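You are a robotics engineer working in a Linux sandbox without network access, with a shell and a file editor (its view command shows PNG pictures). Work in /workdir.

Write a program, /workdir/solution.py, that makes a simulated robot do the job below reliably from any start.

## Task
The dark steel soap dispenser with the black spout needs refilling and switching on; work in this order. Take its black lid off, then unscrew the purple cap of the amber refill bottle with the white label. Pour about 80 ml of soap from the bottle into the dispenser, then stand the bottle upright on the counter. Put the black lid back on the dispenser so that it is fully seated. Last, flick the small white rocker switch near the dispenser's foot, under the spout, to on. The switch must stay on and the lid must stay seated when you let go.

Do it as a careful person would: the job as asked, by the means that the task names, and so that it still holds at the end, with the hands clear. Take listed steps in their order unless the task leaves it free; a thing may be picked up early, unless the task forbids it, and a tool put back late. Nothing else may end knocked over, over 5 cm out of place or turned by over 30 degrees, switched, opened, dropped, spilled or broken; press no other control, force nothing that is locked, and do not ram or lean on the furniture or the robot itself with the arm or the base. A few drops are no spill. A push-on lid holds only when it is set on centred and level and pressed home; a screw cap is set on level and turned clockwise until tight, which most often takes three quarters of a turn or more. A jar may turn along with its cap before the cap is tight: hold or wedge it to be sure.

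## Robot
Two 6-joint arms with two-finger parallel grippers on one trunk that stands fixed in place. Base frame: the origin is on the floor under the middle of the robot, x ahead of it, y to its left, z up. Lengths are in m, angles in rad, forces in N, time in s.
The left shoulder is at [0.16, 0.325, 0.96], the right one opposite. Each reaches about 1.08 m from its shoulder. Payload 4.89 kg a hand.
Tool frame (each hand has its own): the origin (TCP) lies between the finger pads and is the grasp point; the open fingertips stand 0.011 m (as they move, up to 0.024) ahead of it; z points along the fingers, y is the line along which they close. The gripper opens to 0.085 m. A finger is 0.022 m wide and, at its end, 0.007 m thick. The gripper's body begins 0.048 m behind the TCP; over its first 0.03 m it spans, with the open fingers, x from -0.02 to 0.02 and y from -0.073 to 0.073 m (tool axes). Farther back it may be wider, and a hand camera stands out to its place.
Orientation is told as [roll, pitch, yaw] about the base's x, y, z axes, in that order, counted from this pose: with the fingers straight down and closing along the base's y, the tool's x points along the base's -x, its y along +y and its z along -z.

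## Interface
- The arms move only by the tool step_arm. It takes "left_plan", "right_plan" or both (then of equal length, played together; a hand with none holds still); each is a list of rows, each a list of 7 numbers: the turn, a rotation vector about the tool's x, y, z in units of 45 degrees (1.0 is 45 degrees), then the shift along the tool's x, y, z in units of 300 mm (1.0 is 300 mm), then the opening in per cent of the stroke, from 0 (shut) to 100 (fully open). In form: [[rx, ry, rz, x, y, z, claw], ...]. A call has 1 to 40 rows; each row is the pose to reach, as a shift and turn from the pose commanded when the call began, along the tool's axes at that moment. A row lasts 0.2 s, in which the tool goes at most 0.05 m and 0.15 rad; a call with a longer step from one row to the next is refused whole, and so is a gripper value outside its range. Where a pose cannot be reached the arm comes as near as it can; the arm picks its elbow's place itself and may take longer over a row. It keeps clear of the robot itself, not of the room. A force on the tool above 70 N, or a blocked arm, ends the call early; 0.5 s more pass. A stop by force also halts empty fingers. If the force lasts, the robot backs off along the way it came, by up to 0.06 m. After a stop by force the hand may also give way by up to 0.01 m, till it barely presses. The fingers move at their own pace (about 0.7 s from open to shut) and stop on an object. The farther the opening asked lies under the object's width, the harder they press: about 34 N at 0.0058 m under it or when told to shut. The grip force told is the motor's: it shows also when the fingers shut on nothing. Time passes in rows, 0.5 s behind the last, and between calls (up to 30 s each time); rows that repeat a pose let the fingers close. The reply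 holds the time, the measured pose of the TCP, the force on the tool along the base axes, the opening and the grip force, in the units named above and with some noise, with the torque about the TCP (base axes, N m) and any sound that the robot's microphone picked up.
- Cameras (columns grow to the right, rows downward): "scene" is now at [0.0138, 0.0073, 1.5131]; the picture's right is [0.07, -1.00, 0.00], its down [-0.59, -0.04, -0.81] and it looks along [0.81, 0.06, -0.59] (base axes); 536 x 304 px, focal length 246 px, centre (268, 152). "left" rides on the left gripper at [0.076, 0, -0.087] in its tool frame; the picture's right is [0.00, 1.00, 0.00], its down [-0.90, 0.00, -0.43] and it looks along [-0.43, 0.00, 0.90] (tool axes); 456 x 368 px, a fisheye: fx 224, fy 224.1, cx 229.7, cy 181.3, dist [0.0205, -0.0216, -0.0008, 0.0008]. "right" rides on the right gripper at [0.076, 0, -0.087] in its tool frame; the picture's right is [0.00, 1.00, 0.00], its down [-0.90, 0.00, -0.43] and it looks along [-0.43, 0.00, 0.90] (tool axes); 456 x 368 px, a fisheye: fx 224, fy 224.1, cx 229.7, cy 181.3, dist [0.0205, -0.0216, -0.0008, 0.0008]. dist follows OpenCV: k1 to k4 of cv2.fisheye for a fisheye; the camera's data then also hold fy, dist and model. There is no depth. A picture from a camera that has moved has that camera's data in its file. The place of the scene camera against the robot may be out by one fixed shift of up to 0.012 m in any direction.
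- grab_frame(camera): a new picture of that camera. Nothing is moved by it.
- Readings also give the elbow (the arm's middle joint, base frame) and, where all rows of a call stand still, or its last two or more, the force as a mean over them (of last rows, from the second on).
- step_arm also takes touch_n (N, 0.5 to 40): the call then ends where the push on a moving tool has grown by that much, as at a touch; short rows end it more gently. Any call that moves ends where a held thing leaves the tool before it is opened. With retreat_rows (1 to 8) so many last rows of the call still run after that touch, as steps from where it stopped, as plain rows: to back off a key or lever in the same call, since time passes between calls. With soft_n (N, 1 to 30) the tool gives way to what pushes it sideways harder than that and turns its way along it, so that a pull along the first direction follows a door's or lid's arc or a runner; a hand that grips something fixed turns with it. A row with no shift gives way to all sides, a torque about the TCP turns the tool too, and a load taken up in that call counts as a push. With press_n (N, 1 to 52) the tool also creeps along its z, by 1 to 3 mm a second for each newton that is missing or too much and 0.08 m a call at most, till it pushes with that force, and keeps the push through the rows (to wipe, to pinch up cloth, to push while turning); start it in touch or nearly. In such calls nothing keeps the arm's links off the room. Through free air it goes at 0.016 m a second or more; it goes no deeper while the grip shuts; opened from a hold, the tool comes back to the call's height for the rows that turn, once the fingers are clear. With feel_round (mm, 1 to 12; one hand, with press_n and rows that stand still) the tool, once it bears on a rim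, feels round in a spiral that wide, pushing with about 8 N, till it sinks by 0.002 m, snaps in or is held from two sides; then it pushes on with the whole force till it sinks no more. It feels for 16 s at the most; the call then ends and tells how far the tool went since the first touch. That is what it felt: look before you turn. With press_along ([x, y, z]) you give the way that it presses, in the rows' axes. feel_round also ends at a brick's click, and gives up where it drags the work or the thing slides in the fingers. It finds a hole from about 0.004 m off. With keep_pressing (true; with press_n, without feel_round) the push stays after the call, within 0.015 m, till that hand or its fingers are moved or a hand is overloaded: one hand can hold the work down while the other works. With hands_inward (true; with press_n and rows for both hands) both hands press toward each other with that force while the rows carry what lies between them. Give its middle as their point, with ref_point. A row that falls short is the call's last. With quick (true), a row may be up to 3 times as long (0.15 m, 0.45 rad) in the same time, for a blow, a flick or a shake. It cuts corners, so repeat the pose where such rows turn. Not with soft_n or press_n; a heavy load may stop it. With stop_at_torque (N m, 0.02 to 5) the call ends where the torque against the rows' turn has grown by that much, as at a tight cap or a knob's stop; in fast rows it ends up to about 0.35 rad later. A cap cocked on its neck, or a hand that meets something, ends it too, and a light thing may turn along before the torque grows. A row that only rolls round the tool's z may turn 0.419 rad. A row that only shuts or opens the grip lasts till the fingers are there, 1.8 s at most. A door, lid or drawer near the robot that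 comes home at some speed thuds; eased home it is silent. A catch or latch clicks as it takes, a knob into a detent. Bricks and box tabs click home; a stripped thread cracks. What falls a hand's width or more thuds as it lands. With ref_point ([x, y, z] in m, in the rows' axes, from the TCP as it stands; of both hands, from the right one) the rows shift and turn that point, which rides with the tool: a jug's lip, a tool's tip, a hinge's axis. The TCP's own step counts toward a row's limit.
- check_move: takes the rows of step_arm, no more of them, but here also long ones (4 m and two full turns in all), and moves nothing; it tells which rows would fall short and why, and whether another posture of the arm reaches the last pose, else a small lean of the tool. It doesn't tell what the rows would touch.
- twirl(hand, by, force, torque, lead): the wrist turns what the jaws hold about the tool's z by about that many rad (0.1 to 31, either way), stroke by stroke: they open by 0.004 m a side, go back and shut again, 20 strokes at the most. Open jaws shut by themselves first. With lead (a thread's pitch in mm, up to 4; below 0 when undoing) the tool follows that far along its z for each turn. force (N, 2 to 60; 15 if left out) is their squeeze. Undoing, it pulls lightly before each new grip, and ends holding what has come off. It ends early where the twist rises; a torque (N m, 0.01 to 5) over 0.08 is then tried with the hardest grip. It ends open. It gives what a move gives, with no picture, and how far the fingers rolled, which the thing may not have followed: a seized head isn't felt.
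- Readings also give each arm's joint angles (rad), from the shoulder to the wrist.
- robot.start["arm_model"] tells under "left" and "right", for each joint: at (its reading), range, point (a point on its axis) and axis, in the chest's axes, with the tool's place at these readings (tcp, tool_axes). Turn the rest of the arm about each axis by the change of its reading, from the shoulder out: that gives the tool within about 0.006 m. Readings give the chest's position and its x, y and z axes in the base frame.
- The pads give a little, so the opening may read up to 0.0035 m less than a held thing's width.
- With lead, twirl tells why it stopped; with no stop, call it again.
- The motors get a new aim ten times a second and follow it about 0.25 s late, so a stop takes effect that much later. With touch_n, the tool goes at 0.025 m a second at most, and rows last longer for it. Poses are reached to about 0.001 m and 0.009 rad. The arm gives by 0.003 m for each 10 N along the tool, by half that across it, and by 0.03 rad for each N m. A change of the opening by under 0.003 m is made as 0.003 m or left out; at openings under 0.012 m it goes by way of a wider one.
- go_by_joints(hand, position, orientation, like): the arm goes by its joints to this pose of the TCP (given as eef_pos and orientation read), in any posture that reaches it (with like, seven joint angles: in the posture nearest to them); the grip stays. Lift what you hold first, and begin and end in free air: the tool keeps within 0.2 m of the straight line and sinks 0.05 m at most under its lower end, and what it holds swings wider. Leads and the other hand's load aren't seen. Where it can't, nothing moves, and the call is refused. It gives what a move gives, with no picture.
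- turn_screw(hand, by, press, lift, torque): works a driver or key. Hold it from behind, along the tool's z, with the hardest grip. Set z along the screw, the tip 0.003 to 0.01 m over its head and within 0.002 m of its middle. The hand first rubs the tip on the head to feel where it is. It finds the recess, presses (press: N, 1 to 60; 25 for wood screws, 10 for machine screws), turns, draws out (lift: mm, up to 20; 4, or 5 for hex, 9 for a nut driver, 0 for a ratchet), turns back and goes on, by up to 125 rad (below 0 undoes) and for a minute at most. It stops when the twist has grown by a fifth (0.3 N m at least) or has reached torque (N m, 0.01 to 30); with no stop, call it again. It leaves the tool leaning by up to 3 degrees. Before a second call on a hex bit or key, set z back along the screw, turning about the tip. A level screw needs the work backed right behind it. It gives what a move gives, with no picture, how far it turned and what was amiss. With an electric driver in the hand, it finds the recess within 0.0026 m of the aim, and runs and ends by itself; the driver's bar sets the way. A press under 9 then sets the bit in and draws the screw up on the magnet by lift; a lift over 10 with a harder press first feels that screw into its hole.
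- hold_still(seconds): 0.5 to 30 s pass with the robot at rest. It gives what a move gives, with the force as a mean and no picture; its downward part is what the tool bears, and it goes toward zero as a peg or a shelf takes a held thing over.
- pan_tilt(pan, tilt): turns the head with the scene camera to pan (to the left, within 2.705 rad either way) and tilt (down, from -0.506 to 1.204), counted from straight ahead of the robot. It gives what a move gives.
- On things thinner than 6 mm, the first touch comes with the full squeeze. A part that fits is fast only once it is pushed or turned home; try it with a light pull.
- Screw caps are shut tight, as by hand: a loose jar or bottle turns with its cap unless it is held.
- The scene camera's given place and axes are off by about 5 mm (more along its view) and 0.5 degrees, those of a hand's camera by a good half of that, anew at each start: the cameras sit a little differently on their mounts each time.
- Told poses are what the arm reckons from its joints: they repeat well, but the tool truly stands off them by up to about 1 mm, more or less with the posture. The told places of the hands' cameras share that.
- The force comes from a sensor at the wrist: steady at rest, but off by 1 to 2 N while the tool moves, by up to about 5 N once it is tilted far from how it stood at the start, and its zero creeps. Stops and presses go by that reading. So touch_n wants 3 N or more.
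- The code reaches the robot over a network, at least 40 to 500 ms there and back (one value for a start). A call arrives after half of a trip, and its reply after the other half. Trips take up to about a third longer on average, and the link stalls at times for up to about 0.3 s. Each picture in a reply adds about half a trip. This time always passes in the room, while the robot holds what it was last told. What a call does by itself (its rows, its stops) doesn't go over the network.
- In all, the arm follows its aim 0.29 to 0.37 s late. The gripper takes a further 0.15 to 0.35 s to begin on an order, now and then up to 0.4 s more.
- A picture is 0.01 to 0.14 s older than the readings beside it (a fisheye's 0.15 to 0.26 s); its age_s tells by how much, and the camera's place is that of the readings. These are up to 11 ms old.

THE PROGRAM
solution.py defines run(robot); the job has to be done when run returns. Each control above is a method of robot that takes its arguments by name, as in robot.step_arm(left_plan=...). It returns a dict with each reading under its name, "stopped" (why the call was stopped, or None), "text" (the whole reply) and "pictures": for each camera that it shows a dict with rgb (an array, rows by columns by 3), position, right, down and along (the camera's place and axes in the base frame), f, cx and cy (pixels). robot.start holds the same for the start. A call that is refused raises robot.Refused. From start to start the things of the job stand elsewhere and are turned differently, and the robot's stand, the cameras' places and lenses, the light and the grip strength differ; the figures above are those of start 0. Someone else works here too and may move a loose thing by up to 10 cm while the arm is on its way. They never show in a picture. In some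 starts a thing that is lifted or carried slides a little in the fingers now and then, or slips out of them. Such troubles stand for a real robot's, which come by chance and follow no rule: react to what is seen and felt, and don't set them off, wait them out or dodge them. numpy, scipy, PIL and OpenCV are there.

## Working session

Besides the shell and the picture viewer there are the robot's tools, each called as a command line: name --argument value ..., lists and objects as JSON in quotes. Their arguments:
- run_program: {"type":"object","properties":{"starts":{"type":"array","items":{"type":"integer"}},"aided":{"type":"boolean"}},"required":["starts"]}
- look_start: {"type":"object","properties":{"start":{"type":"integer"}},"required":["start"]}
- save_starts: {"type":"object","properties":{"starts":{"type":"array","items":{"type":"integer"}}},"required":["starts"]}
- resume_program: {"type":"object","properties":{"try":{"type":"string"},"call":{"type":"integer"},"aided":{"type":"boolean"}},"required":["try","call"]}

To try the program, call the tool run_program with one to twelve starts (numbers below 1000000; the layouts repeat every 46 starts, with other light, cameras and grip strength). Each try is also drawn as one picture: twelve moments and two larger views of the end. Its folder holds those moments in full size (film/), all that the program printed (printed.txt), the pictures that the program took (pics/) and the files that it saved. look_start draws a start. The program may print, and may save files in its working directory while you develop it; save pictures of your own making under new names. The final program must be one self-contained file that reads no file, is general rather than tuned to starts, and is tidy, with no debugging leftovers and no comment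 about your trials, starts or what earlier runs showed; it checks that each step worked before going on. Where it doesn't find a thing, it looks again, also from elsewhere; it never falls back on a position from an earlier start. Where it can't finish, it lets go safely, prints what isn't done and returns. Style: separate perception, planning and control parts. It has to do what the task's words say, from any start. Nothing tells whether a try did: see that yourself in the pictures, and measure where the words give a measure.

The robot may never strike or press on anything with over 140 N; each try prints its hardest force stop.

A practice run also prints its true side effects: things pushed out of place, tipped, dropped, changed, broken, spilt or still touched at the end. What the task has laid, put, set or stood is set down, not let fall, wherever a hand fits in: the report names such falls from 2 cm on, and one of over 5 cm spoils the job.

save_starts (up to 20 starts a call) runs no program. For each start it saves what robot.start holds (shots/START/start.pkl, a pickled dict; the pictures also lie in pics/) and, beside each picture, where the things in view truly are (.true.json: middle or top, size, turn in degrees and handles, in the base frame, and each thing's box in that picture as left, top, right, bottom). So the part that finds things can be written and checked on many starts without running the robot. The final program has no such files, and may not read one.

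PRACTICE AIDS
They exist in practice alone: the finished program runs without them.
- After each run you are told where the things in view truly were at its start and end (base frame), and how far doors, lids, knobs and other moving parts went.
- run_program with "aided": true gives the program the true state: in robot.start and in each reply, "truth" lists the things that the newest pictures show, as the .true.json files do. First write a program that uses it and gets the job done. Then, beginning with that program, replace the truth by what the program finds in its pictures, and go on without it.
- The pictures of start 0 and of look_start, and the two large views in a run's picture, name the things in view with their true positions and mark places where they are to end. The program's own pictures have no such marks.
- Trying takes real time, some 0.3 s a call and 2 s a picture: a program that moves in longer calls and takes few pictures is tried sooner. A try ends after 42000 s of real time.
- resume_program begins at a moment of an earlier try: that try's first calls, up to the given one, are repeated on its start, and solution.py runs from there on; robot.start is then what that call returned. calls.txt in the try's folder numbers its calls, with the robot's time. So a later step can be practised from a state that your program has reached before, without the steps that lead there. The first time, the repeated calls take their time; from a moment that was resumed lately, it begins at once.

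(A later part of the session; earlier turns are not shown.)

```bash
cd /workdir/dev; cat parts/a_*.py parts/b_*.py parts/c_*.py
```

```text
"""Refill the soap dispenser and switch it on.

The right hand works from the side: it steadies the dispenser, pours, and flicks the switch.
The left hand works from above: it handles the lid and the cap, and holds or turns the dispenser.

Parts: geometry, perception (pictures to poses), planning (poses to collision-free motions),
control (motions to robot calls), and the job that ties them together.
"""

import itertools
import re
from dataclasses import dataclass, field, replace
from functools import cached_property

import cv2
import numpy as np
from scipy import ndimage
from scipy.spatial import ConvexHull
from scipy.spatial.distance import cdist
from scipy.spatial.transform import Rotation

# ======================================================================================
# Geometry
# ======================================================================================

UP = np.array([0.0, 0.0, 1.0])
FINGERS_DOWN = np.diag([-1.0, 1.0, -1.0])
deg = np.radians


def unit(vectors):
    vectors = np.asarray(vectors, float)
    return vectors / (np.linalg.norm(vectors, axis=-1, keepdims=True) + 1e-15)


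def wrap(angle):
    return (angle + np.pi) % (2 * np.pi) - np.pi


def heading(azimuth):
    return np.array([np.cos(azimuth), np.sin(azimuth), 0.0])


def azimuth_of(vector):
    return np.arctan2(vector[1], vector[0])


def turn(vector):
    """Rotation matrix of a rotation vector."""
    return cv2.Rodrigues(np.asarray(vector, float))[0]


def turn_vector(matrix):
    return Rotation.from_matrix(matrix).as_rotvec()


def axes_along(z, x):
    """Right-handed axes with the given z, and with x as near the given one as can be."""
    z = unit(z)
    x = unit(x - z * (z @ x))
    return np.column_stack([x, np.cross(z, x), z])


@dataclass(frozen=True, eq=False)
class Pose:
    at: np.ndarray
    axes: np.ndarray = field(default_factory=lambda: np.eye(3))

    @staticmethod
    def standing(at, yaw=0.0):
        return Pose(np.asarray(at, float), turn(UP * yaw))

    @property
    def yaw(self):
        return azimuth_of(self.axes[:, 0])

    @property
    def lean(self):
        return np.arccos(np.clip(self.axes[2, 2], -1, 1))

    def point(self, local):
        return np.asarray(local, float) @ self.axes.T + self.at

    def local(self, points):
        return (np.asarray(points, float) - self.at) @ self.axes

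    def __matmul__(self, other):
        return Pose(self.point(other.at), self.axes @ other.axes)

    def inverse(self):
        return Pose(-self.at @ self.axes, self.axes.T)

    def shifted(self, shift):
        return Pose(self.at + shift, self.axes)

    def raised(self, height):
        return self.shifted(UP * height)

    def backed(self, distance):
        return self.shifted(-distance * self.axes[:, 2])

    def turned(self, vector, about=None):
        about = self.at if about is None else about
        return Pose(about + turn(vector) @ (self.at - about), turn(vector) @ self.axes)

    def gap_to(self, other):
        """Distance and angle to another pose."""
        cosine = (np.trace(self.axes.T @ other.axes) - 1) / 2
        return np.linalg.norm(other.at - self.at), np.arccos(np.clip(cosine, -1, 1))

    def line_to(self, goal, stride=0.04, swing=0.13):
        """Evenly spaced poses up to and including the goal."""
        rotation = turn_vector(self.axes.T @ goal.axes)
        count = max(1, int(np.ceil(max(np.linalg.norm(goal.at - self.at) / stride, np.linalg.norm(rotation) / swing))))
        return [Pose(self.at + (goal.at - self.at) * part, self.axes @ turn(rotation * part))
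                for part in np.arange(1, count + 1) / count]


# ======================================================================================
# Perception: shapes
# ======================================================================================

class Solid:
    """The convex hull of some points, rounded outward. `shade` is +1 for a part that is darker
    than what lies round it, -1 for a brighter one, and 0 where it may be either."""

    def __init__(self, core, rounding, shade=0):
        self.core, self.rounding, self.shade = np.asarray(core, float), rounding, shade
        planes = np.unique(ConvexHull(self.core).equations.round(5), axis=0)
        self.normals, self.offsets = planes[:, :3], planes[:, 3] - rounding

    @staticmethod
    def box(x, y, z, rounding, shade=0):
        spans = [(min(span) + rounding, max(span) - rounding) for span in (x, y, z)]
        return Solid(list(itertools.product(*spans)), rounding, shade)

    @staticmethod
    def drum(radii, z, rounding, shade=0, x=0.0):
        levels = (z[0] + rounding, z[1] - rounding)
        return Solid(np.vstack([ring(np.subtract(radii, rounding), level, x) for level in levels]), rounding, shade)

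    def outline(self, eye, spacing):
        """Points on the silhouette as seen from `eye`, with their outward normals."""
        middle = self.core.mean(axis=0)
        seen = (self.core - eye) @ axes_along(middle - eye, np.array([0.48, 0.6, 0.64]))
        flat = 1000 * seen[:, :2] / np.maximum(seen[:, 2:], 1e-3)
        order = cv2.convexHull(flat.astype(np.float32), returnPoints=False).ravel()
        points, normals = trace(self.core[np.r_[order, order[0]]], eye, spacing, middle)
        return points + self.rounding * normals, normals

    def hides(self, eye, points):
        slope = (points - eye) @ self.normals.T
        reach = -(self.normals @ eye + self.offsets) / np.where(np.abs(slope) < 1e-9, 1e-9, slope)
        enters = np.where(slope <= -1e-9, reach, 0).max(axis=1)
        leaves = np.where(slope > -1e-9, reach, 1).min(axis=1)
        return enters < np.minimum(leaves, 1)


class Crease:
    """A line on a thing's surface; `shade` compares its inner side with its outer one."""

    def __init__(self, corners, shade=0, closed=True):
        self.corners, self.shade = np.vstack([corners, corners[:1]]) if closed else np.array(corners), shade

    def outline(self, eye, spacing):
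        return trace(self.corners, eye, spacing, self.corners.mean(axis=0))

    def hides(self, eye, points):
        return np.zeros(len(points), bool)


class Brow(Crease):
    """The edge of a glossy top face, which shows only above the wall that is turned to the eye."""

    def outline(self, eye, spacing):
        points, normals = super().outline(eye, spacing)
        shown = (unit(points - self.corners.mean(axis=0)) * unit(eye - points)).sum(axis=1) > 0.1
        return points[shown], normals[shown]


def ring(radii, z, x=0.0, count=48):
    angles = np.arange(count) * 2 * np.pi / count
    return np.column_stack([x + radii[0] * np.cos(angles), radii[-1] * np.sin(angles), np.full(count, z)])


def trace(corners, eye, spacing, inside):
    """Samples along a line, evenly spaced as the eye sees it, and normals across the line of sight."""
    sides = np.diff(corners, axis=0)
    across = np.cross(unit(corners[:-1] + sides / 2 - eye), sides)
    ends = np.r_[0, np.cumsum(np.linalg.norm(across, axis=1) + 1e-12)]
    marks = np.arange(spacing / 2, ends[-1], spacing)
    index = np.searchsorted(ends, marks) - 1
    points = corners[index] + sides[index] * ((marks - ends[index]) / np.diff(ends)[index])[:, None]
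    normals = unit(across[index])
    return points, normals * np.sign(((points - inside) * normals).sum(axis=1, keepdims=True))


@dataclass
class Shape:
    """The parts whose outlines are matched, and further ones that only hide them."""
    parts: list
    covers: list = field(default_factory=list)

    def edges(self, pose, eye, spacing=0.004):
        """Visible outline points, their outward normals (both in the base frame) and their shades.
        A dark part shows no edge in front of another dark one."""
        eye = pose.local(eye)
        found = []
        for part in self.parts:
            points, normals = part.outline(eye, spacing)
            probes = points + 0.0005 * normals + 0.002 * unit(eye - points)
            shown = np.ones(len(points), bool)
            for other in self.parts + self.covers:
                if other is not part:
                    both_dark = part.shade > 0 and other.shade > 0 and isinstance(part, Solid)
                    shown &= ~other.hides(eye, eye + (probes - eye) * (10 if both_dark else 1))
            found.append(np.column_stack([points, normals, np.full(len(points), part.shade)])[shown])
        found = np.vstack(found)
        return pose.point(found[:, :3]), found[:, 3:6] @ pose.axes.T, found[:, 6]


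# The dispenser's frame lies on the counter under the middle of its lid, with x along the spout.
BODY_X, BODY_RADIUS, RIM_HEIGHT = 0.003, 0.036, 0.150
LID_RADII, LID_HEIGHT = (0.028, 0.035), 0.014
SPOUT_END, SPOUT_TOP = 0.108, 0.172
SWITCH_X, SWITCH_Z = 0.045, 0.030
# The bottle's frame lies in the middle of its foot; its profile is given as (radius, height).
BOTTLE_PROFILE = ((0.0287, 0.0), (0.033, 0.005), (0.033, 0.133), (0.0287, 0.150), (0.021, 0.165), (0.0132, 0.180))
BOTTLE_RADIUS, MOUTH_HEIGHT = 0.033, 0.198
BOTTLE_FLOOR, ML_PER_METRE = 0.006, 3050.0
# How many millilitres stay in the bottle at a tilt, in degrees.
RETAINED = ((0, 120), (2, 116), (14, 112), (23, 108), (38, 104), (63, 100), (88, 96), (125, 90), (220, 85), (320, 80))
CAP_RADIUS, CAP_BOTTOM, CAP_TOP = 0.017, 0.186, 0.2015


def lid_solid(bottom, shade):
    return Solid.drum(np.subtract(LID_RADII, 0.0003), (bottom + 0.0002, bottom + LID_HEIGHT - 0.0004), 0.0025, shade)


SPOUT = Solid.box((0.031, 0.1074), (-0.0166, 0.0166), (0.1526, 0.1715), 0.004, shade=1)
SWITCH = Solid.box((0.037, SWITCH_X), (-0.007, 0.007), (SWITCH_Z - 0.010, SWITCH_Z + 0.010), 0.001, shade=-1)
OPEN_DISPENSER = Shape(
    parts=[Solid.drum([0.0354], (0, 0.1495), 0.001, x=BODY_X), SPOUT, SWITCH,
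           Solid.box((0.034, 0.041), (-0.0143, 0.0143), (0.118, 0.157), 0.001, shade=1),
           Crease(ring([0.0338], 0.1508, BODY_X), shade=1), Crease(ring([0.0363], 0.1508, BODY_X), shade=-1)],
    covers=[Solid.drum([0.0325], (0.148, 0.1494), 0.0, shade=1, x=BODY_X)])
CLOSED_DISPENSER = Shape(OPEN_DISPENSER.parts + [lid_solid(RIM_HEIGHT, shade=1)], OPEN_DISPENSER.covers)
COLUMN = Shape([Solid.drum([0.035], (0, 0.158), 0.002)])
LID = Shape([lid_solid(0.0, shade=0), Brow(ring(np.subtract(LID_RADII, 0.003), LID_HEIGHT), shade=-1)])

BOTTLE_BODY = Solid(np.vstack([ring([radius], z) for radius, z in BOTTLE_PROFILE]), 0.0)
COLLAR = Solid.drum([0.016], (0.179, 0.187), 0.001)
CAPPED_BOTTLE = Shape([BOTTLE_BODY, Solid.drum([CAP_RADIUS], (CAP_BOTTOM, CAP_TOP), 0.001)], [COLLAR])
OPEN_BOTTLE = Shape([BOTTLE_BODY], [COLLAR])
CAP = Shape([Solid.drum([CAP_RADIUS], (0, CAP_TOP - CAP_BOTTOM), 0.001)])

WIDE_OPEN = 0.085
OPEN_FINGERS = Shape([crease for side in (-1, 1) for crease in (
    Crease([(0.0097, side * y, z) for y, z in ((0.0451, 0.0101), (0.0505, 0.0101), (0.0505, -0.0249), (0.0451, -0.0249))]),
    Crease([(x, side * 0.0429, z) for x, z in ((0.007, 0.0114), (-0.0109, 0.0114), (-0.0109, -0.02))], closed=False))])


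def finger_reach(width):
    """How far the fingertips stand ahead of the TCP at an opening."""
    return 0.024 - 0.057 * (1 - np.sqrt(1 - np.clip((width / 2 - 0.005) / 0.057, -1, 1) ** 2))


def hand_solids(width):
    """Generous solids round the pads, the links and the palm, in the tool's frame."""
    tip, half = finger_reach(width), width / 2
    solids = [Solid.box((-0.03, 0.034), (-0.04, 0.04), (-0.10, -0.06), 0.002)]
    for side in (-1, 1):
        solids.append(Solid.box((-0.012, 0.012), (side * half, side * (half + 0.010)), (tip - 0.04, tip + 0.001), 0.001))
        links = [(half - 0.001, tip - 0.038), (half + 0.012, tip - 0.028), (half + 0.028, tip - 0.046),
                 (0.068, -0.08), (0.003, -0.08)]
        solids.append(Solid([(x, side * y, z) for x in (-0.018, 0.018) for y, z in links], 0.002))
    return solids
```

```bash
cd /workdir/dev; cat parts/d_*.py parts/e_*.py parts/f_*.py parts/g_*.py
```

```text
# ======================================================================================
# Perception: pictures and outline fitting
# ======================================================================================

VIVID = 2.5  # how much more a change of hue counts as an edge than one of brightness


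def sample(image, pixels, mode=cv2.INTER_LINEAR):
    """Image values at pixel positions of any shape; zero outside the picture."""
    grid = np.asarray(pixels, np.float32).reshape(-1, 2)
    count = len(grid)
    grid = np.pad(grid, ((0, 256 - count % 256), (0, 0))).reshape(-1, 256, 2)
    values = cv2.remap(image, grid, None, mode).reshape(-1, *image.shape[2:])[:count]
    return values.reshape(np.shape(pixels)[:-1] + image.shape[2:])


class View:
    """One picture with its camera. A hand's view also knows the tool's pose and opening,
    and `mount`, the camera's offset from its told place in the tool's axes."""

    def __init__(self, picture, tool=None, width=None, mount=np.zeros(3)):
        self.rgb = np.asarray(picture["rgb"])
        self.tool, self.width = tool, width
        self.axes = np.column_stack([picture["right"], picture["down"], picture["along"]])
        self.eye = np.array(picture["position"], float) + (tool.axes @ mount if tool else 0)
        self.focal = np.array([picture["f"], picture.get("fy", picture["f"])])
        self.centre = np.array([picture["cx"], picture["cy"]]) - 0.5
        self.bending = picture["dist"] if picture.get("model") == "fisheye" else None
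        self.colour = cv2.GaussianBlur(self.rgb.astype(np.float32), (0, 0), 0.7)
        grey = self.colour.mean(axis=2, keepdims=True)
        self.vivid = grey + VIVID * (self.colour - grey)
        self.light = cv2.GaussianBlur(self.colour.mean(axis=2), (0, 0), 4) + 30
        self.usable = self.find_usable()

    def bend(self, angle):
        square = angle * angle
        k1, k2, k3, k4 = self.bending
        return angle * (1 + square * (k1 + square * (k2 + square * (k3 + square * k4))))

    def project(self, points):
        local = (np.asarray(points, float) - self.eye) @ self.axes
        if self.bending is None:
            return local[..., :2] / np.maximum(local[..., 2:], 1e-3) * self.focal + self.centre
        radial = np.hypot(local[..., :1], local[..., 1:2]) + 1e-12
        angle = np.minimum(np.arctan2(radial, local[..., 2:]), 1.5)
        return local[..., :2] / radial * self.bend(angle) * self.focal + self.centre

    def rays(self, pixels):
        flat = (np.asarray(pixels, float) - self.centre) / self.focal
        if self.bending is None:
            return unit(np.concatenate([flat, np.ones_like(flat[..., :1])], axis=-1)) @ self.axes.T
        radial = np.linalg.norm(flat, axis=-1, keepdims=True) + 1e-12
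        angle = radial.copy()
        for _ in range(6):
            angle += radial - self.bend(angle)
        return np.concatenate([flat / radial * np.sin(angle), np.cos(angle)], axis=-1) @ self.axes.T

    def find_usable(self):
        """Mask of the pixels inside the lens circle that the camera's own hand does not cover."""
        usable = np.zeros(self.rgb.shape[:2], np.uint8)
        usable[3:-3, 3:-3] = 1
        if self.tool is not None:
            rows, columns = np.indices(usable.shape)
            usable[np.hypot(columns - self.centre[0], rows - self.centre[1]) > 0.51 * usable.shape[1]] = 0
            for solid in hand_solids(self.width):
                self.blank(usable, solid, self.tool)
        return usable

    def blank(self, mask, solid, pose):
        points, _ = solid.outline(pose.local(self.eye), 0.002)
        cv2.fillPoly(mask, [np.round(self.project(pose.point(points))).astype(np.int32)], 0)

    def blank_balls(self, balls):
        for *centre, radius in balls:
            offset = np.array(centre) - self.eye
            if offset @ self.axes[:, 2] > radius:
                rim = Pose(np.array(centre), axes_along(offset, self.axes[:, 0])).point(ring([radius], 0.0, count=16))
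                cv2.fillPoly(self.usable, [np.round(self.project(rim)).astype(np.int32)], 0)

    def sees(self, pixels):
        return sample(self.usable, pixels, cv2.INTER_NEAREST) > 0

    @cached_property
    def edge_maps(self):
        """For eight directions, how much more edge runs across it near each pixel than round about."""
        smooth = cv2.GaussianBlur(self.vivid, (0, 0), 0.7)
        slope_x, slope_y = (cv2.Sobel(smooth, cv2.CV_32F, *order) / 8 for order in ((1, 0), (0, 1)))
        slopes = [np.linalg.norm(slope_x * np.cos(angle) + slope_y * np.sin(angle), axis=2) / self.light
                  for angle in np.arange(8) * np.pi / 8]
        maps = []
        for index, slope in enumerate(slopes):
            clean = np.maximum(slope - 0.7 * slopes[index - 4], 0).astype(np.float32)
            edge = clean / (clean + 0.03)
            maps.append((cv2.GaussianBlur(edge, (0, 0), 1.0) - 0.7 * cv2.GaussianBlur(edge, (0, 0), 6)) * self.usable)
        return np.array(maps)

    def tint(self, plus, minus):
        """How far one colour channel exceeds another, against the brightness."""
        return (self.colour[..., plus] - self.colour[..., minus]) / (self.colour.sum(axis=2) + 40) * self.usable

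    def across(self, points, normals):
        """Where outline points lie in the picture, their normals there, and pixels per metre across."""
        pixels = self.project(points)
        along = unit(self.project(points + 1e-4 * np.cross(normals, unit(points - self.eye))) - pixels)
        outward = np.stack([-along[:, 1], along[:, 0]], axis=-1)
        scale = ((self.project(points + 1e-4 * normals) - pixels) * outward).sum(axis=1) / 1e-4
        return pixels, outward * np.sign(scale)[:, None], np.abs(scale)

    def contrast(self, pixels, outward, shades, offsets):
        """Edge strength at some offsets along each outward normal; the wrong shade counts less."""
        along = np.stack([-outward[:, 1], outward[:, 0]], axis=-1)[:, None]
        spots = pixels[:, None] + outward[:, None] * offsets[None, :, None]
        half = outward[:, None] / 2
        step = sum(sample(self.vivid, spots + along * k + half) - sample(self.vivid, spots + along * k - half)
                   for k in (-1.5, 0, 1.5)) / 3
        strength = np.linalg.norm(step, axis=-1) / (sample(self.light, pixels)[:, None] + 1)
        return strength * np.where(step.sum(axis=-1) * shades[:, None] < 0, 0.25, 1)

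    def nearest_edges(self, pixels, outward, shades, reach):
        """Offset to the best edge within `reach` pixels of each point, and how clear it is (0 to 1)."""
        offsets = np.arange(-reach - 0.25, reach + 0.26, 0.25)
        strength = self.contrast(pixels, outward, shades, offsets)
        before, middle, after = strength[:, :-2], strength[:, 1:-1], strength[:, 2:]
        clarity = np.where((middle >= before) & (middle > after), middle ** 2 / (middle ** 2 + 0.07 ** 2), 0)
        best = (clarity * np.sqrt(np.sqrt(middle)) * np.exp(-0.5 * (offsets[1:-1] / reach) ** 2)).argmax(axis=1)
        pick = np.arange(len(pixels)), best
        curve = np.minimum(before[pick] + after[pick] - 2 * middle[pick], -1e-6)
        return offsets[best + 1] + 0.125 * np.clip((before[pick] - after[pick]) / curve, -1, 1), clarity[pick]


@dataclass
class Match:
    pose: Pose
    score: float  # share of the visible outline that lies on clear edges
    shown: float  # share of the outline that the pictures show


def fit_outline(shape, views, guess, spread, reaches=(6, 4, 3, 2, 2), frame=np.eye(3), masked=True):
    """Moves a shape from `guess` onto the edges in the views. `spread` tells how far it may be off
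    in shift and turn along the axes of `frame`."""
    pose, total = guess, np.zeros(6)
    stiffness = np.diag(1 / np.square(spread))
    for reach in reaches:
        rows, offsets, clarity, count = [], [], [], 0
        for view in views:
            points, normals, shades = shape.edges(pose, view.eye, 0.012 * np.linalg.norm(view.eye - pose.at))
            pixels, outward, scale = view.across(points, normals)
            keep = view.sees(pixels) | (not masked)
            count += len(keep)
            offset, clear = view.nearest_edges(pixels[keep], outward[keep], shades[keep], reach)
            levers = np.hstack([normals @ frame, np.cross(points - pose.at, normals) @ frame])
            rows.append((scale[:, None] * levers)[keep])
            offsets.append(offset)
            clarity.append(clear)
        rows, offsets, clarity = np.vstack(rows), np.concatenate(offsets), np.concatenate(clarity)
        if len(rows) < 12:
            return Match(guess, 0.0, 0.0)
        step = np.zeros(6)
        for slack in (reach, reach / 2, reach / 3, reach / 4):
            weights = 0.5 * clarity / (1 + ((offsets - rows @ step) / slack) ** 2) ** 2
            step = np.linalg.solve(rows.T @ (weights[:, None] * rows) + stiffness,
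                                   rows.T @ (weights * offsets) - stiffness @ total)
        total += step
        pose = pose.turned(frame @ step[3:]).shifted(frame @ step[:3])
    score = np.mean(clarity * np.exp(-0.5 * ((offsets - rows @ step) / 0.8) ** 2))
    return Match(pose, float(score), len(rows) / count)


# ======================================================================================
# Perception: finding the things
# ======================================================================================

RED, GREEN, BLUE = 0, 1, 2
FIXED = 1e-5


def grid_round(middle, reach, step):
    """Places on a level square grid; `reach` is one half-width or one for each of x and y."""
    xs, ys = (np.arange(-round(half / step), round(half / step) + 1) * step for half in np.broadcast_to(reach, 2))
    return np.array([(x, y, 0.0) for x in xs for y in ys]) + middle


def measure_mount(view):
    """Offset of a hand camera from its told place, from how it sees its own open fingers."""
    points, normals, shades = OPEN_FINGERS.edges(view.tool, view.eye, 0.002)
    _, outward, _ = view.across(points, normals)
    shifts = np.array(list(itertools.product(np.arange(-0.008, 0.0081, 0.001), repeat=3)))
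    pixels = view.project(points + (shifts @ view.tool.axes.T)[:, None])
    step = np.linalg.norm(sample(view.colour, pixels + outward) - sample(view.colour, pixels - outward), axis=-1)
    step /= sample(view.light, pixels) + 1
    best = shifts[np.argmax((step / (step + 0.3)).mean(axis=1) - 500 * (shifts ** 2).sum(axis=1))]
    match = fit_outline(OPEN_FINGERS, [view], view.tool @ Pose(best), [0.002] * 3 + [FIXED] * 3, (3, 2, 1.5), masked=False)
    return -view.tool.local(match.pose.at)


def outline_scores(shape, views, pose, shifts):
    """How well the shape's outline meets edges when it stands at `pose` plus each small shift."""
    total = np.zeros(len(shifts))
    for view in views:
        points, normals, _ = shape.edges(pose, view.eye, 0.008)
        _, outward, _ = view.across(points, normals)
        direction = np.round(np.arctan2(outward[:, 1], outward[:, 0]) * 8 / np.pi).astype(int) % 8
        limit = np.array(view.usable.shape[::-1]) - 1
        pixels = np.clip(np.round(view.project(points + shifts[:, None])).astype(int), 0, limit)
        total += view.edge_maps[direction, pixels[..., 1], pixels[..., 0]].sum(axis=1) / max(len(points), 1)
    return total / len(views)


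def peaks(places, scores, count, apart):
    """The best places, no two of them closer than `apart`."""
    scores, chosen = scores.copy(), []
    while len(chosen) < count and np.isfinite(scores.max()):
        chosen.append(places[np.argmax(scores)])
        scores[np.linalg.norm(places - chosen[-1], axis=1) < apart] = -np.inf
    return chosen


def scan_outline(shape, views, middle, reach, step, yaw=0.0):
    """Outline scores over a region, tile by tile."""
    shifts = grid_round(np.zeros(3), 5 * step, step)
    tiles = grid_round(middle, reach, 11 * step)
    scores = [outline_scores(shape, views, Pose.standing(tile, yaw), shifts) for tile in tiles]
    return (tiles[:, None] + shifts).reshape(-1, 3), np.concatenate(scores)


def colourfulness(views, places, height):
    """Mean colour saturation seen at a height above each place."""
    maps = [cv2.blur(np.ptp(view.colour, axis=2) / (view.colour.sum(axis=2) + 40), (3, 3)) for view in views]
    return np.mean([sample(image, view.project(places + UP * height)) for image, view in zip(maps, views)], axis=0)


def standing_spread(shift, height, yaw):
    return [shift, shift, height, FIXED, FIXED, yaw]


def search_dispenser(shape, views, middle, reach):
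    """Looks for a colourless column on the counter, then for the spout round it."""
    step = min(0.006, 0.015 * min(np.linalg.norm(view.eye - middle) for view in views))
    places, scores = scan_outline(COLUMN, views, middle, reach, step)
    scores -= np.maximum(sum(colourfulness(views, places, height) for height in (0.04, 0.1, 0.14)) / 3 - 0.12, 0)
    shifts = grid_round(np.zeros(3), 0.009, 0.003)
    guesses = []
    for place in peaks(places, scores, 5, 0.025):
        poses = [Pose.standing(place, yaw) for yaw in deg(np.arange(0, 360, 8))]
        table = np.array([outline_scores(shape, views, pose, shifts) for pose in poses])
        which, shift = np.unravel_index(table.argmax(), table.shape)
        guesses.append(poses[which].shifted(shifts[shift]))
    matches = [fit_outline(shape, views, guess, standing_spread(0.01, 0.002, 0.2), (4, 3, 2, 2)) for guess in guesses]
    return max(matches, key=lambda match: match.score)


def bluishness(views, places):
    """How much bluer a lid-sized patch at each place is than the counter all round it."""
    total = np.zeros(len(places))
    for view in views:
        blue = cv2.blur(view.tint(BLUE, GREEN), (3, 3))
        inside, outside = (sample(blue, view.project(places[:, None] + ring([radius], z, count=8))) for radius, z in ((0.019, LID_HEIGHT), (0.05, 0.0)))
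        shown = view.sees(view.project(places + UP * LID_HEIGHT))
        total += shown * np.clip(np.percentile(inside, 20, axis=1) - np.percentile(outside, 70, axis=1), -0.02, 0.03)
    return total / len(views)


def search_lid(shape, views, middle, reach):
    """Looks for a bluish patch on the counter, then for the lid's oval outline there."""
    places = grid_round(middle, reach, 0.006)
    guesses = [Pose.standing(place, yaw) for place in peaks(places, bluishness(views, places), 4, 0.03) for yaw in deg([0, 60, 120])]
    matches = [fit_outline(shape, views, guess, standing_spread(0.008, 0.001, 0.5), (9, 6, 4, 3, 2, 2)) for guess in guesses]
    return max(matches, key=lambda match: match.score * np.sqrt(match.shown) * (bluishness(views, match.pose.at[None])[0] > 0))


def bottle_scores(views, places, capped):
    """How much each place looks like an amber column with a purple top."""
    total = np.zeros(len(places))
    for view in views:
        amber = cv2.blur(np.clip((np.minimum(view.tint(RED, BLUE), 1.6 * view.tint(GREEN, BLUE)) - 0.12) / 0.15, 0, 1), (3, 3))
        aside = unit(np.cross(places - view.eye, UP))

        def seen(image, offset, height):
            return sample(image, view.project(places + aside * offset + UP * height))

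        inside = [(0, 0.012), (0, 0.168), (-0.022, 0.14), (0.022, 0.14), (-0.024, 0.07), (0.024, 0.07), (0, 0.125)]
        total += np.mean([seen(amber, *spot) for spot in inside], axis=0)
        total -= np.mean([seen(amber, offset, 0.14) for offset in (-0.045, 0.045)], axis=0) / 2
        if capped:
            total += seen(purple_map(view), 0, 0.193) / 2
    return total / len(views)


def purple_map(view):
    return cv2.blur(np.clip((np.minimum(view.tint(BLUE, GREEN), 2 * view.tint(RED, GREEN)) - 0.03) / 0.08, 0, 1), (3, 3))


def search_bottle(shape, views, middle, reach, height_reach=0.0):
    """Looks for the bottle by its colours, also for the level it stands on if `height_reach` allows."""
    for spread, step, rise in ((reach, 0.012, height_reach), (0.018, 0.003, min(height_reach, 0.012))):
        places = np.vstack([grid_round(middle + UP * z, spread, step) for z in np.arange(-rise, rise + 1e-6, step)])
        scores = bottle_scores(views, places, shape is CAPPED_BOTTLE)
        middle = places[scores > scores.max() - 0.01].mean(axis=0) if step < 0.01 else places[scores.argmax()]
    if scores.max() < 0.35:
        return Match(Pose(middle), 0.0, 0.0)
    return fit_outline(shape, views, Pose(middle), standing_spread(0.01, 0.01 if height_reach else 0.001, FIXED), (9, 6, 4, 3, 2, 2))



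def measure_level(sightings, highest=0.12):
    """Height of the soap over the bottle's foot, and the evidence for it, from (view, bottle pose) pairs.
    Under the level the far wall looks darker and the near wall redder; the label is left out."""
    heights = np.arange(0.0, highest + 0.005, 0.00025)
    evidence = np.zeros(len(heights))
    for view, bottle in sightings:
        away = azimuth_of(-bottle.local(view.eye))
        for side, mix in ((0.0, np.array([0.5, 0.5, 0.0])), (np.pi, np.array([-1.5, 1.5, 0.0]))):
            angles = away + side + deg(np.linspace(-70, 70, 40) if side == 0 else np.linspace(-50, 50, 20))
            wall = np.stack(np.broadcast_arrays(0.0315 * np.cos(angles), 0.0315 * np.sin(angles), heights[:, None]), axis=-1)
            pixels = view.project(bottle.point(wall))
            tone = np.log(sample(view.colour, pixels) + 10) @ mix
            glass = ndimage.minimum_filter(sample(view.tint(RED, BLUE), pixels) > 0.17, (25, 3))
            step = np.minimum(*[np.roll(tone, -span, axis=0) - np.roll(tone, span, axis=0) for span in (4, 9)])
            evidence += (np.clip(step, -0.25, 0.25) * glass).sum(axis=1)
    evidence[:12] = evidence[-12:] = 0
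    best = evidence.argmax()
    near = slice(max(best - 8, 0), best + 9)
    weights = np.maximum(evidence[near] - 0.6 * evidence[best], 1e-9)
    rival = evidence[np.abs(heights - heights[best]) > 0.004].max()
    return float(np.average(heights[near], weights=weights)), float(evidence[best] - rival)


class Counter:
    """A map of the counter top: where it is bare, where it ends, and how high the clutter stands."""

    CELL, TALL = 0.005, 0.30

    def __init__(self, views, level, things):
        """`things` are (shape, pose) pairs of the job's own things, which are left out of the map."""
        self.level = level
        self.corner = np.array([0.35, -0.85, level])
        rows, columns = np.indices((200, 340))
        self.cells = self.corner + self.CELL * np.stack([rows, columns, 0 * rows], axis=-1)
        feet = np.array([pose.at for _, pose in things])
        from_feet = np.linalg.norm(self.cells[:, :, None, :2] - feet[:, :2], axis=-1).min(axis=-1)
        flats = [self.flatten(view, things) for view in views]
        inside = self.behind_edge(flats, feet)
        plains = [self.plain(image, known, inside & (from_feet < 0.2)) & inside for image, known in flats]
        hidden = ~np.any([known for _, known in flats], axis=0)
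        bare = np.any(plains, axis=0) | (from_feet < 0.045) | (hidden & (from_feet < 0.12))
        bare = ndimage.binary_opening(ndimage.binary_closing(bare, np.ones((2, 2))), iterations=3) & inside
        islands = ndimage.label(inside & ~bare)[0]
        bare |= inside & (np.bincount(islands.ravel())[islands] < 70) & (from_feet < 0.14)  # shadow or glare
        self.room = ndimage.distance_transform_edt(bare) * self.CELL
        self.top = np.where(inside, np.where(bare, 0.0, self.carve(views, plains)), -0.02)
        self.levels = np.array([-0.001, 0.02, 0.04, 0.06, 0.09, 0.12, 0.16, 0.2, 0.25, self.TALL + 0.001])
        self.distances = np.array([ndimage.distance_transform_edt(self.top <= low) for low in np.r_[-0.01, 0.001, self.levels[1:-1]]]) * self.CELL

    def flatten(self, view, things):
        """The view as if from straight above, and the cells that it shows."""
        mask = view.usable.copy()
        for shape, pose in things:
            for part in shape.parts:
                if isinstance(part, Solid):
                    view.blank(mask, part, pose)
        pixels = view.project(self.cells)
        return sample(view.colour, pixels), sample(cv2.erode(mask, np.ones((5, 5))), pixels, cv2.INTER_NEAREST) > 0

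    def behind_edge(self, flats, feet):
        """The cells beyond the front edge: the first long straight line between the things and the robot."""
        band = np.abs(self.cells[..., 1] - feet[:, 1].mean()) < 0.35
        steps, weights = [], []
        for image, known in flats:
            step = np.linalg.norm(np.gradient(np.log(image + 30), axis=0), axis=-1)
            steps.append((step / (step + 0.1))[known & band])
            weights.append(self.cells[known & band])
        steps, spots = np.concatenate(steps), np.vstack(weights)

        def profile(direction):
            bins = np.maximum(np.round(spots @ direction / self.CELL).astype(int), 0)
            return np.bincount(bins, steps) / (np.bincount(bins) + 20)

        inward = max((heading(angle) for angle in deg(np.arange(-20, 21))), key=lambda way: np.square(np.diff(profile(way))).sum())
        lines = profile(inward)[:int(((feet @ inward).min() - 0.03) / self.CELL)]
        self.edge = np.nonzero(lines > 0.55 * lines.max())[0].max() * self.CELL
        return self.cells @ inward > self.edge

    @staticmethod
    def plain(image, known, seed):
        """The cells that have the counter's own colour; glare may brighten it."""
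        if (known & seed).sum() < 50:
            return np.zeros_like(known)
        tone = np.log(image + 15)
        light = tone.mean(axis=-1)
        usual = known & seed & (light <= np.percentile(light[known & seed], 60))
        hue = tone - light[..., None]
        off_hue = np.linalg.norm(hue - np.median(hue[usual], axis=0), axis=-1)
        off_light = light - np.median(light[usual])
        rough = np.hypot(*np.gradient(light))
        return known & (off_hue < 0.085) & (off_light > -0.45) & (off_light < 0.6) & (rough < 0.11)

    def carve(self, views, plains):
        """For each cell, the lowest height over which some view looks past it onto bare counter."""
        top = np.full(self.cells.shape[:2], self.TALL)
        for view, plain in zip(views, plains):
            plain = ndimage.binary_opening(plain, iterations=1).astype(np.uint8)
            for height in np.arange(0.01, min(self.TALL, 0.8 * (view.eye[2] - self.level)), 0.01):
                stretch = (view.eye[2] - self.level) / (view.eye[2] - self.level - height)
                hits = (view.eye + (self.cells - view.eye) * stretch - self.corner) / self.CELL
                top = np.where(sample(plain, hits[..., 1::-1], cv2.INTER_NEAREST) > 0, np.minimum(top, height), top)
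        return ndimage.median_filter(top, 3)

    def index(self, points):
        cell = np.round((points[..., :2] - self.corner[:2]) / self.CELL).astype(int)
        return np.clip(cell[..., 0], 0, self.top.shape[0] - 1), np.clip(cell[..., 1], 0, self.top.shape[1] - 1)

    def room_at(self, points):
        """Distance to the nearest clutter or edge."""
        return self.room[self.index(np.asarray(points))]

    def distance(self, points):
        """Distances of points in space from the counter's top, and from the clutter on it."""
        rows, columns = self.index(points)
        above = np.maximum(points[:, 2] - self.level - self.levels[:, None], 0)
        distances = np.hypot(self.distances[:, rows, columns], above)
        return np.array([distances[0], distances[1:].min(axis=0)])
```

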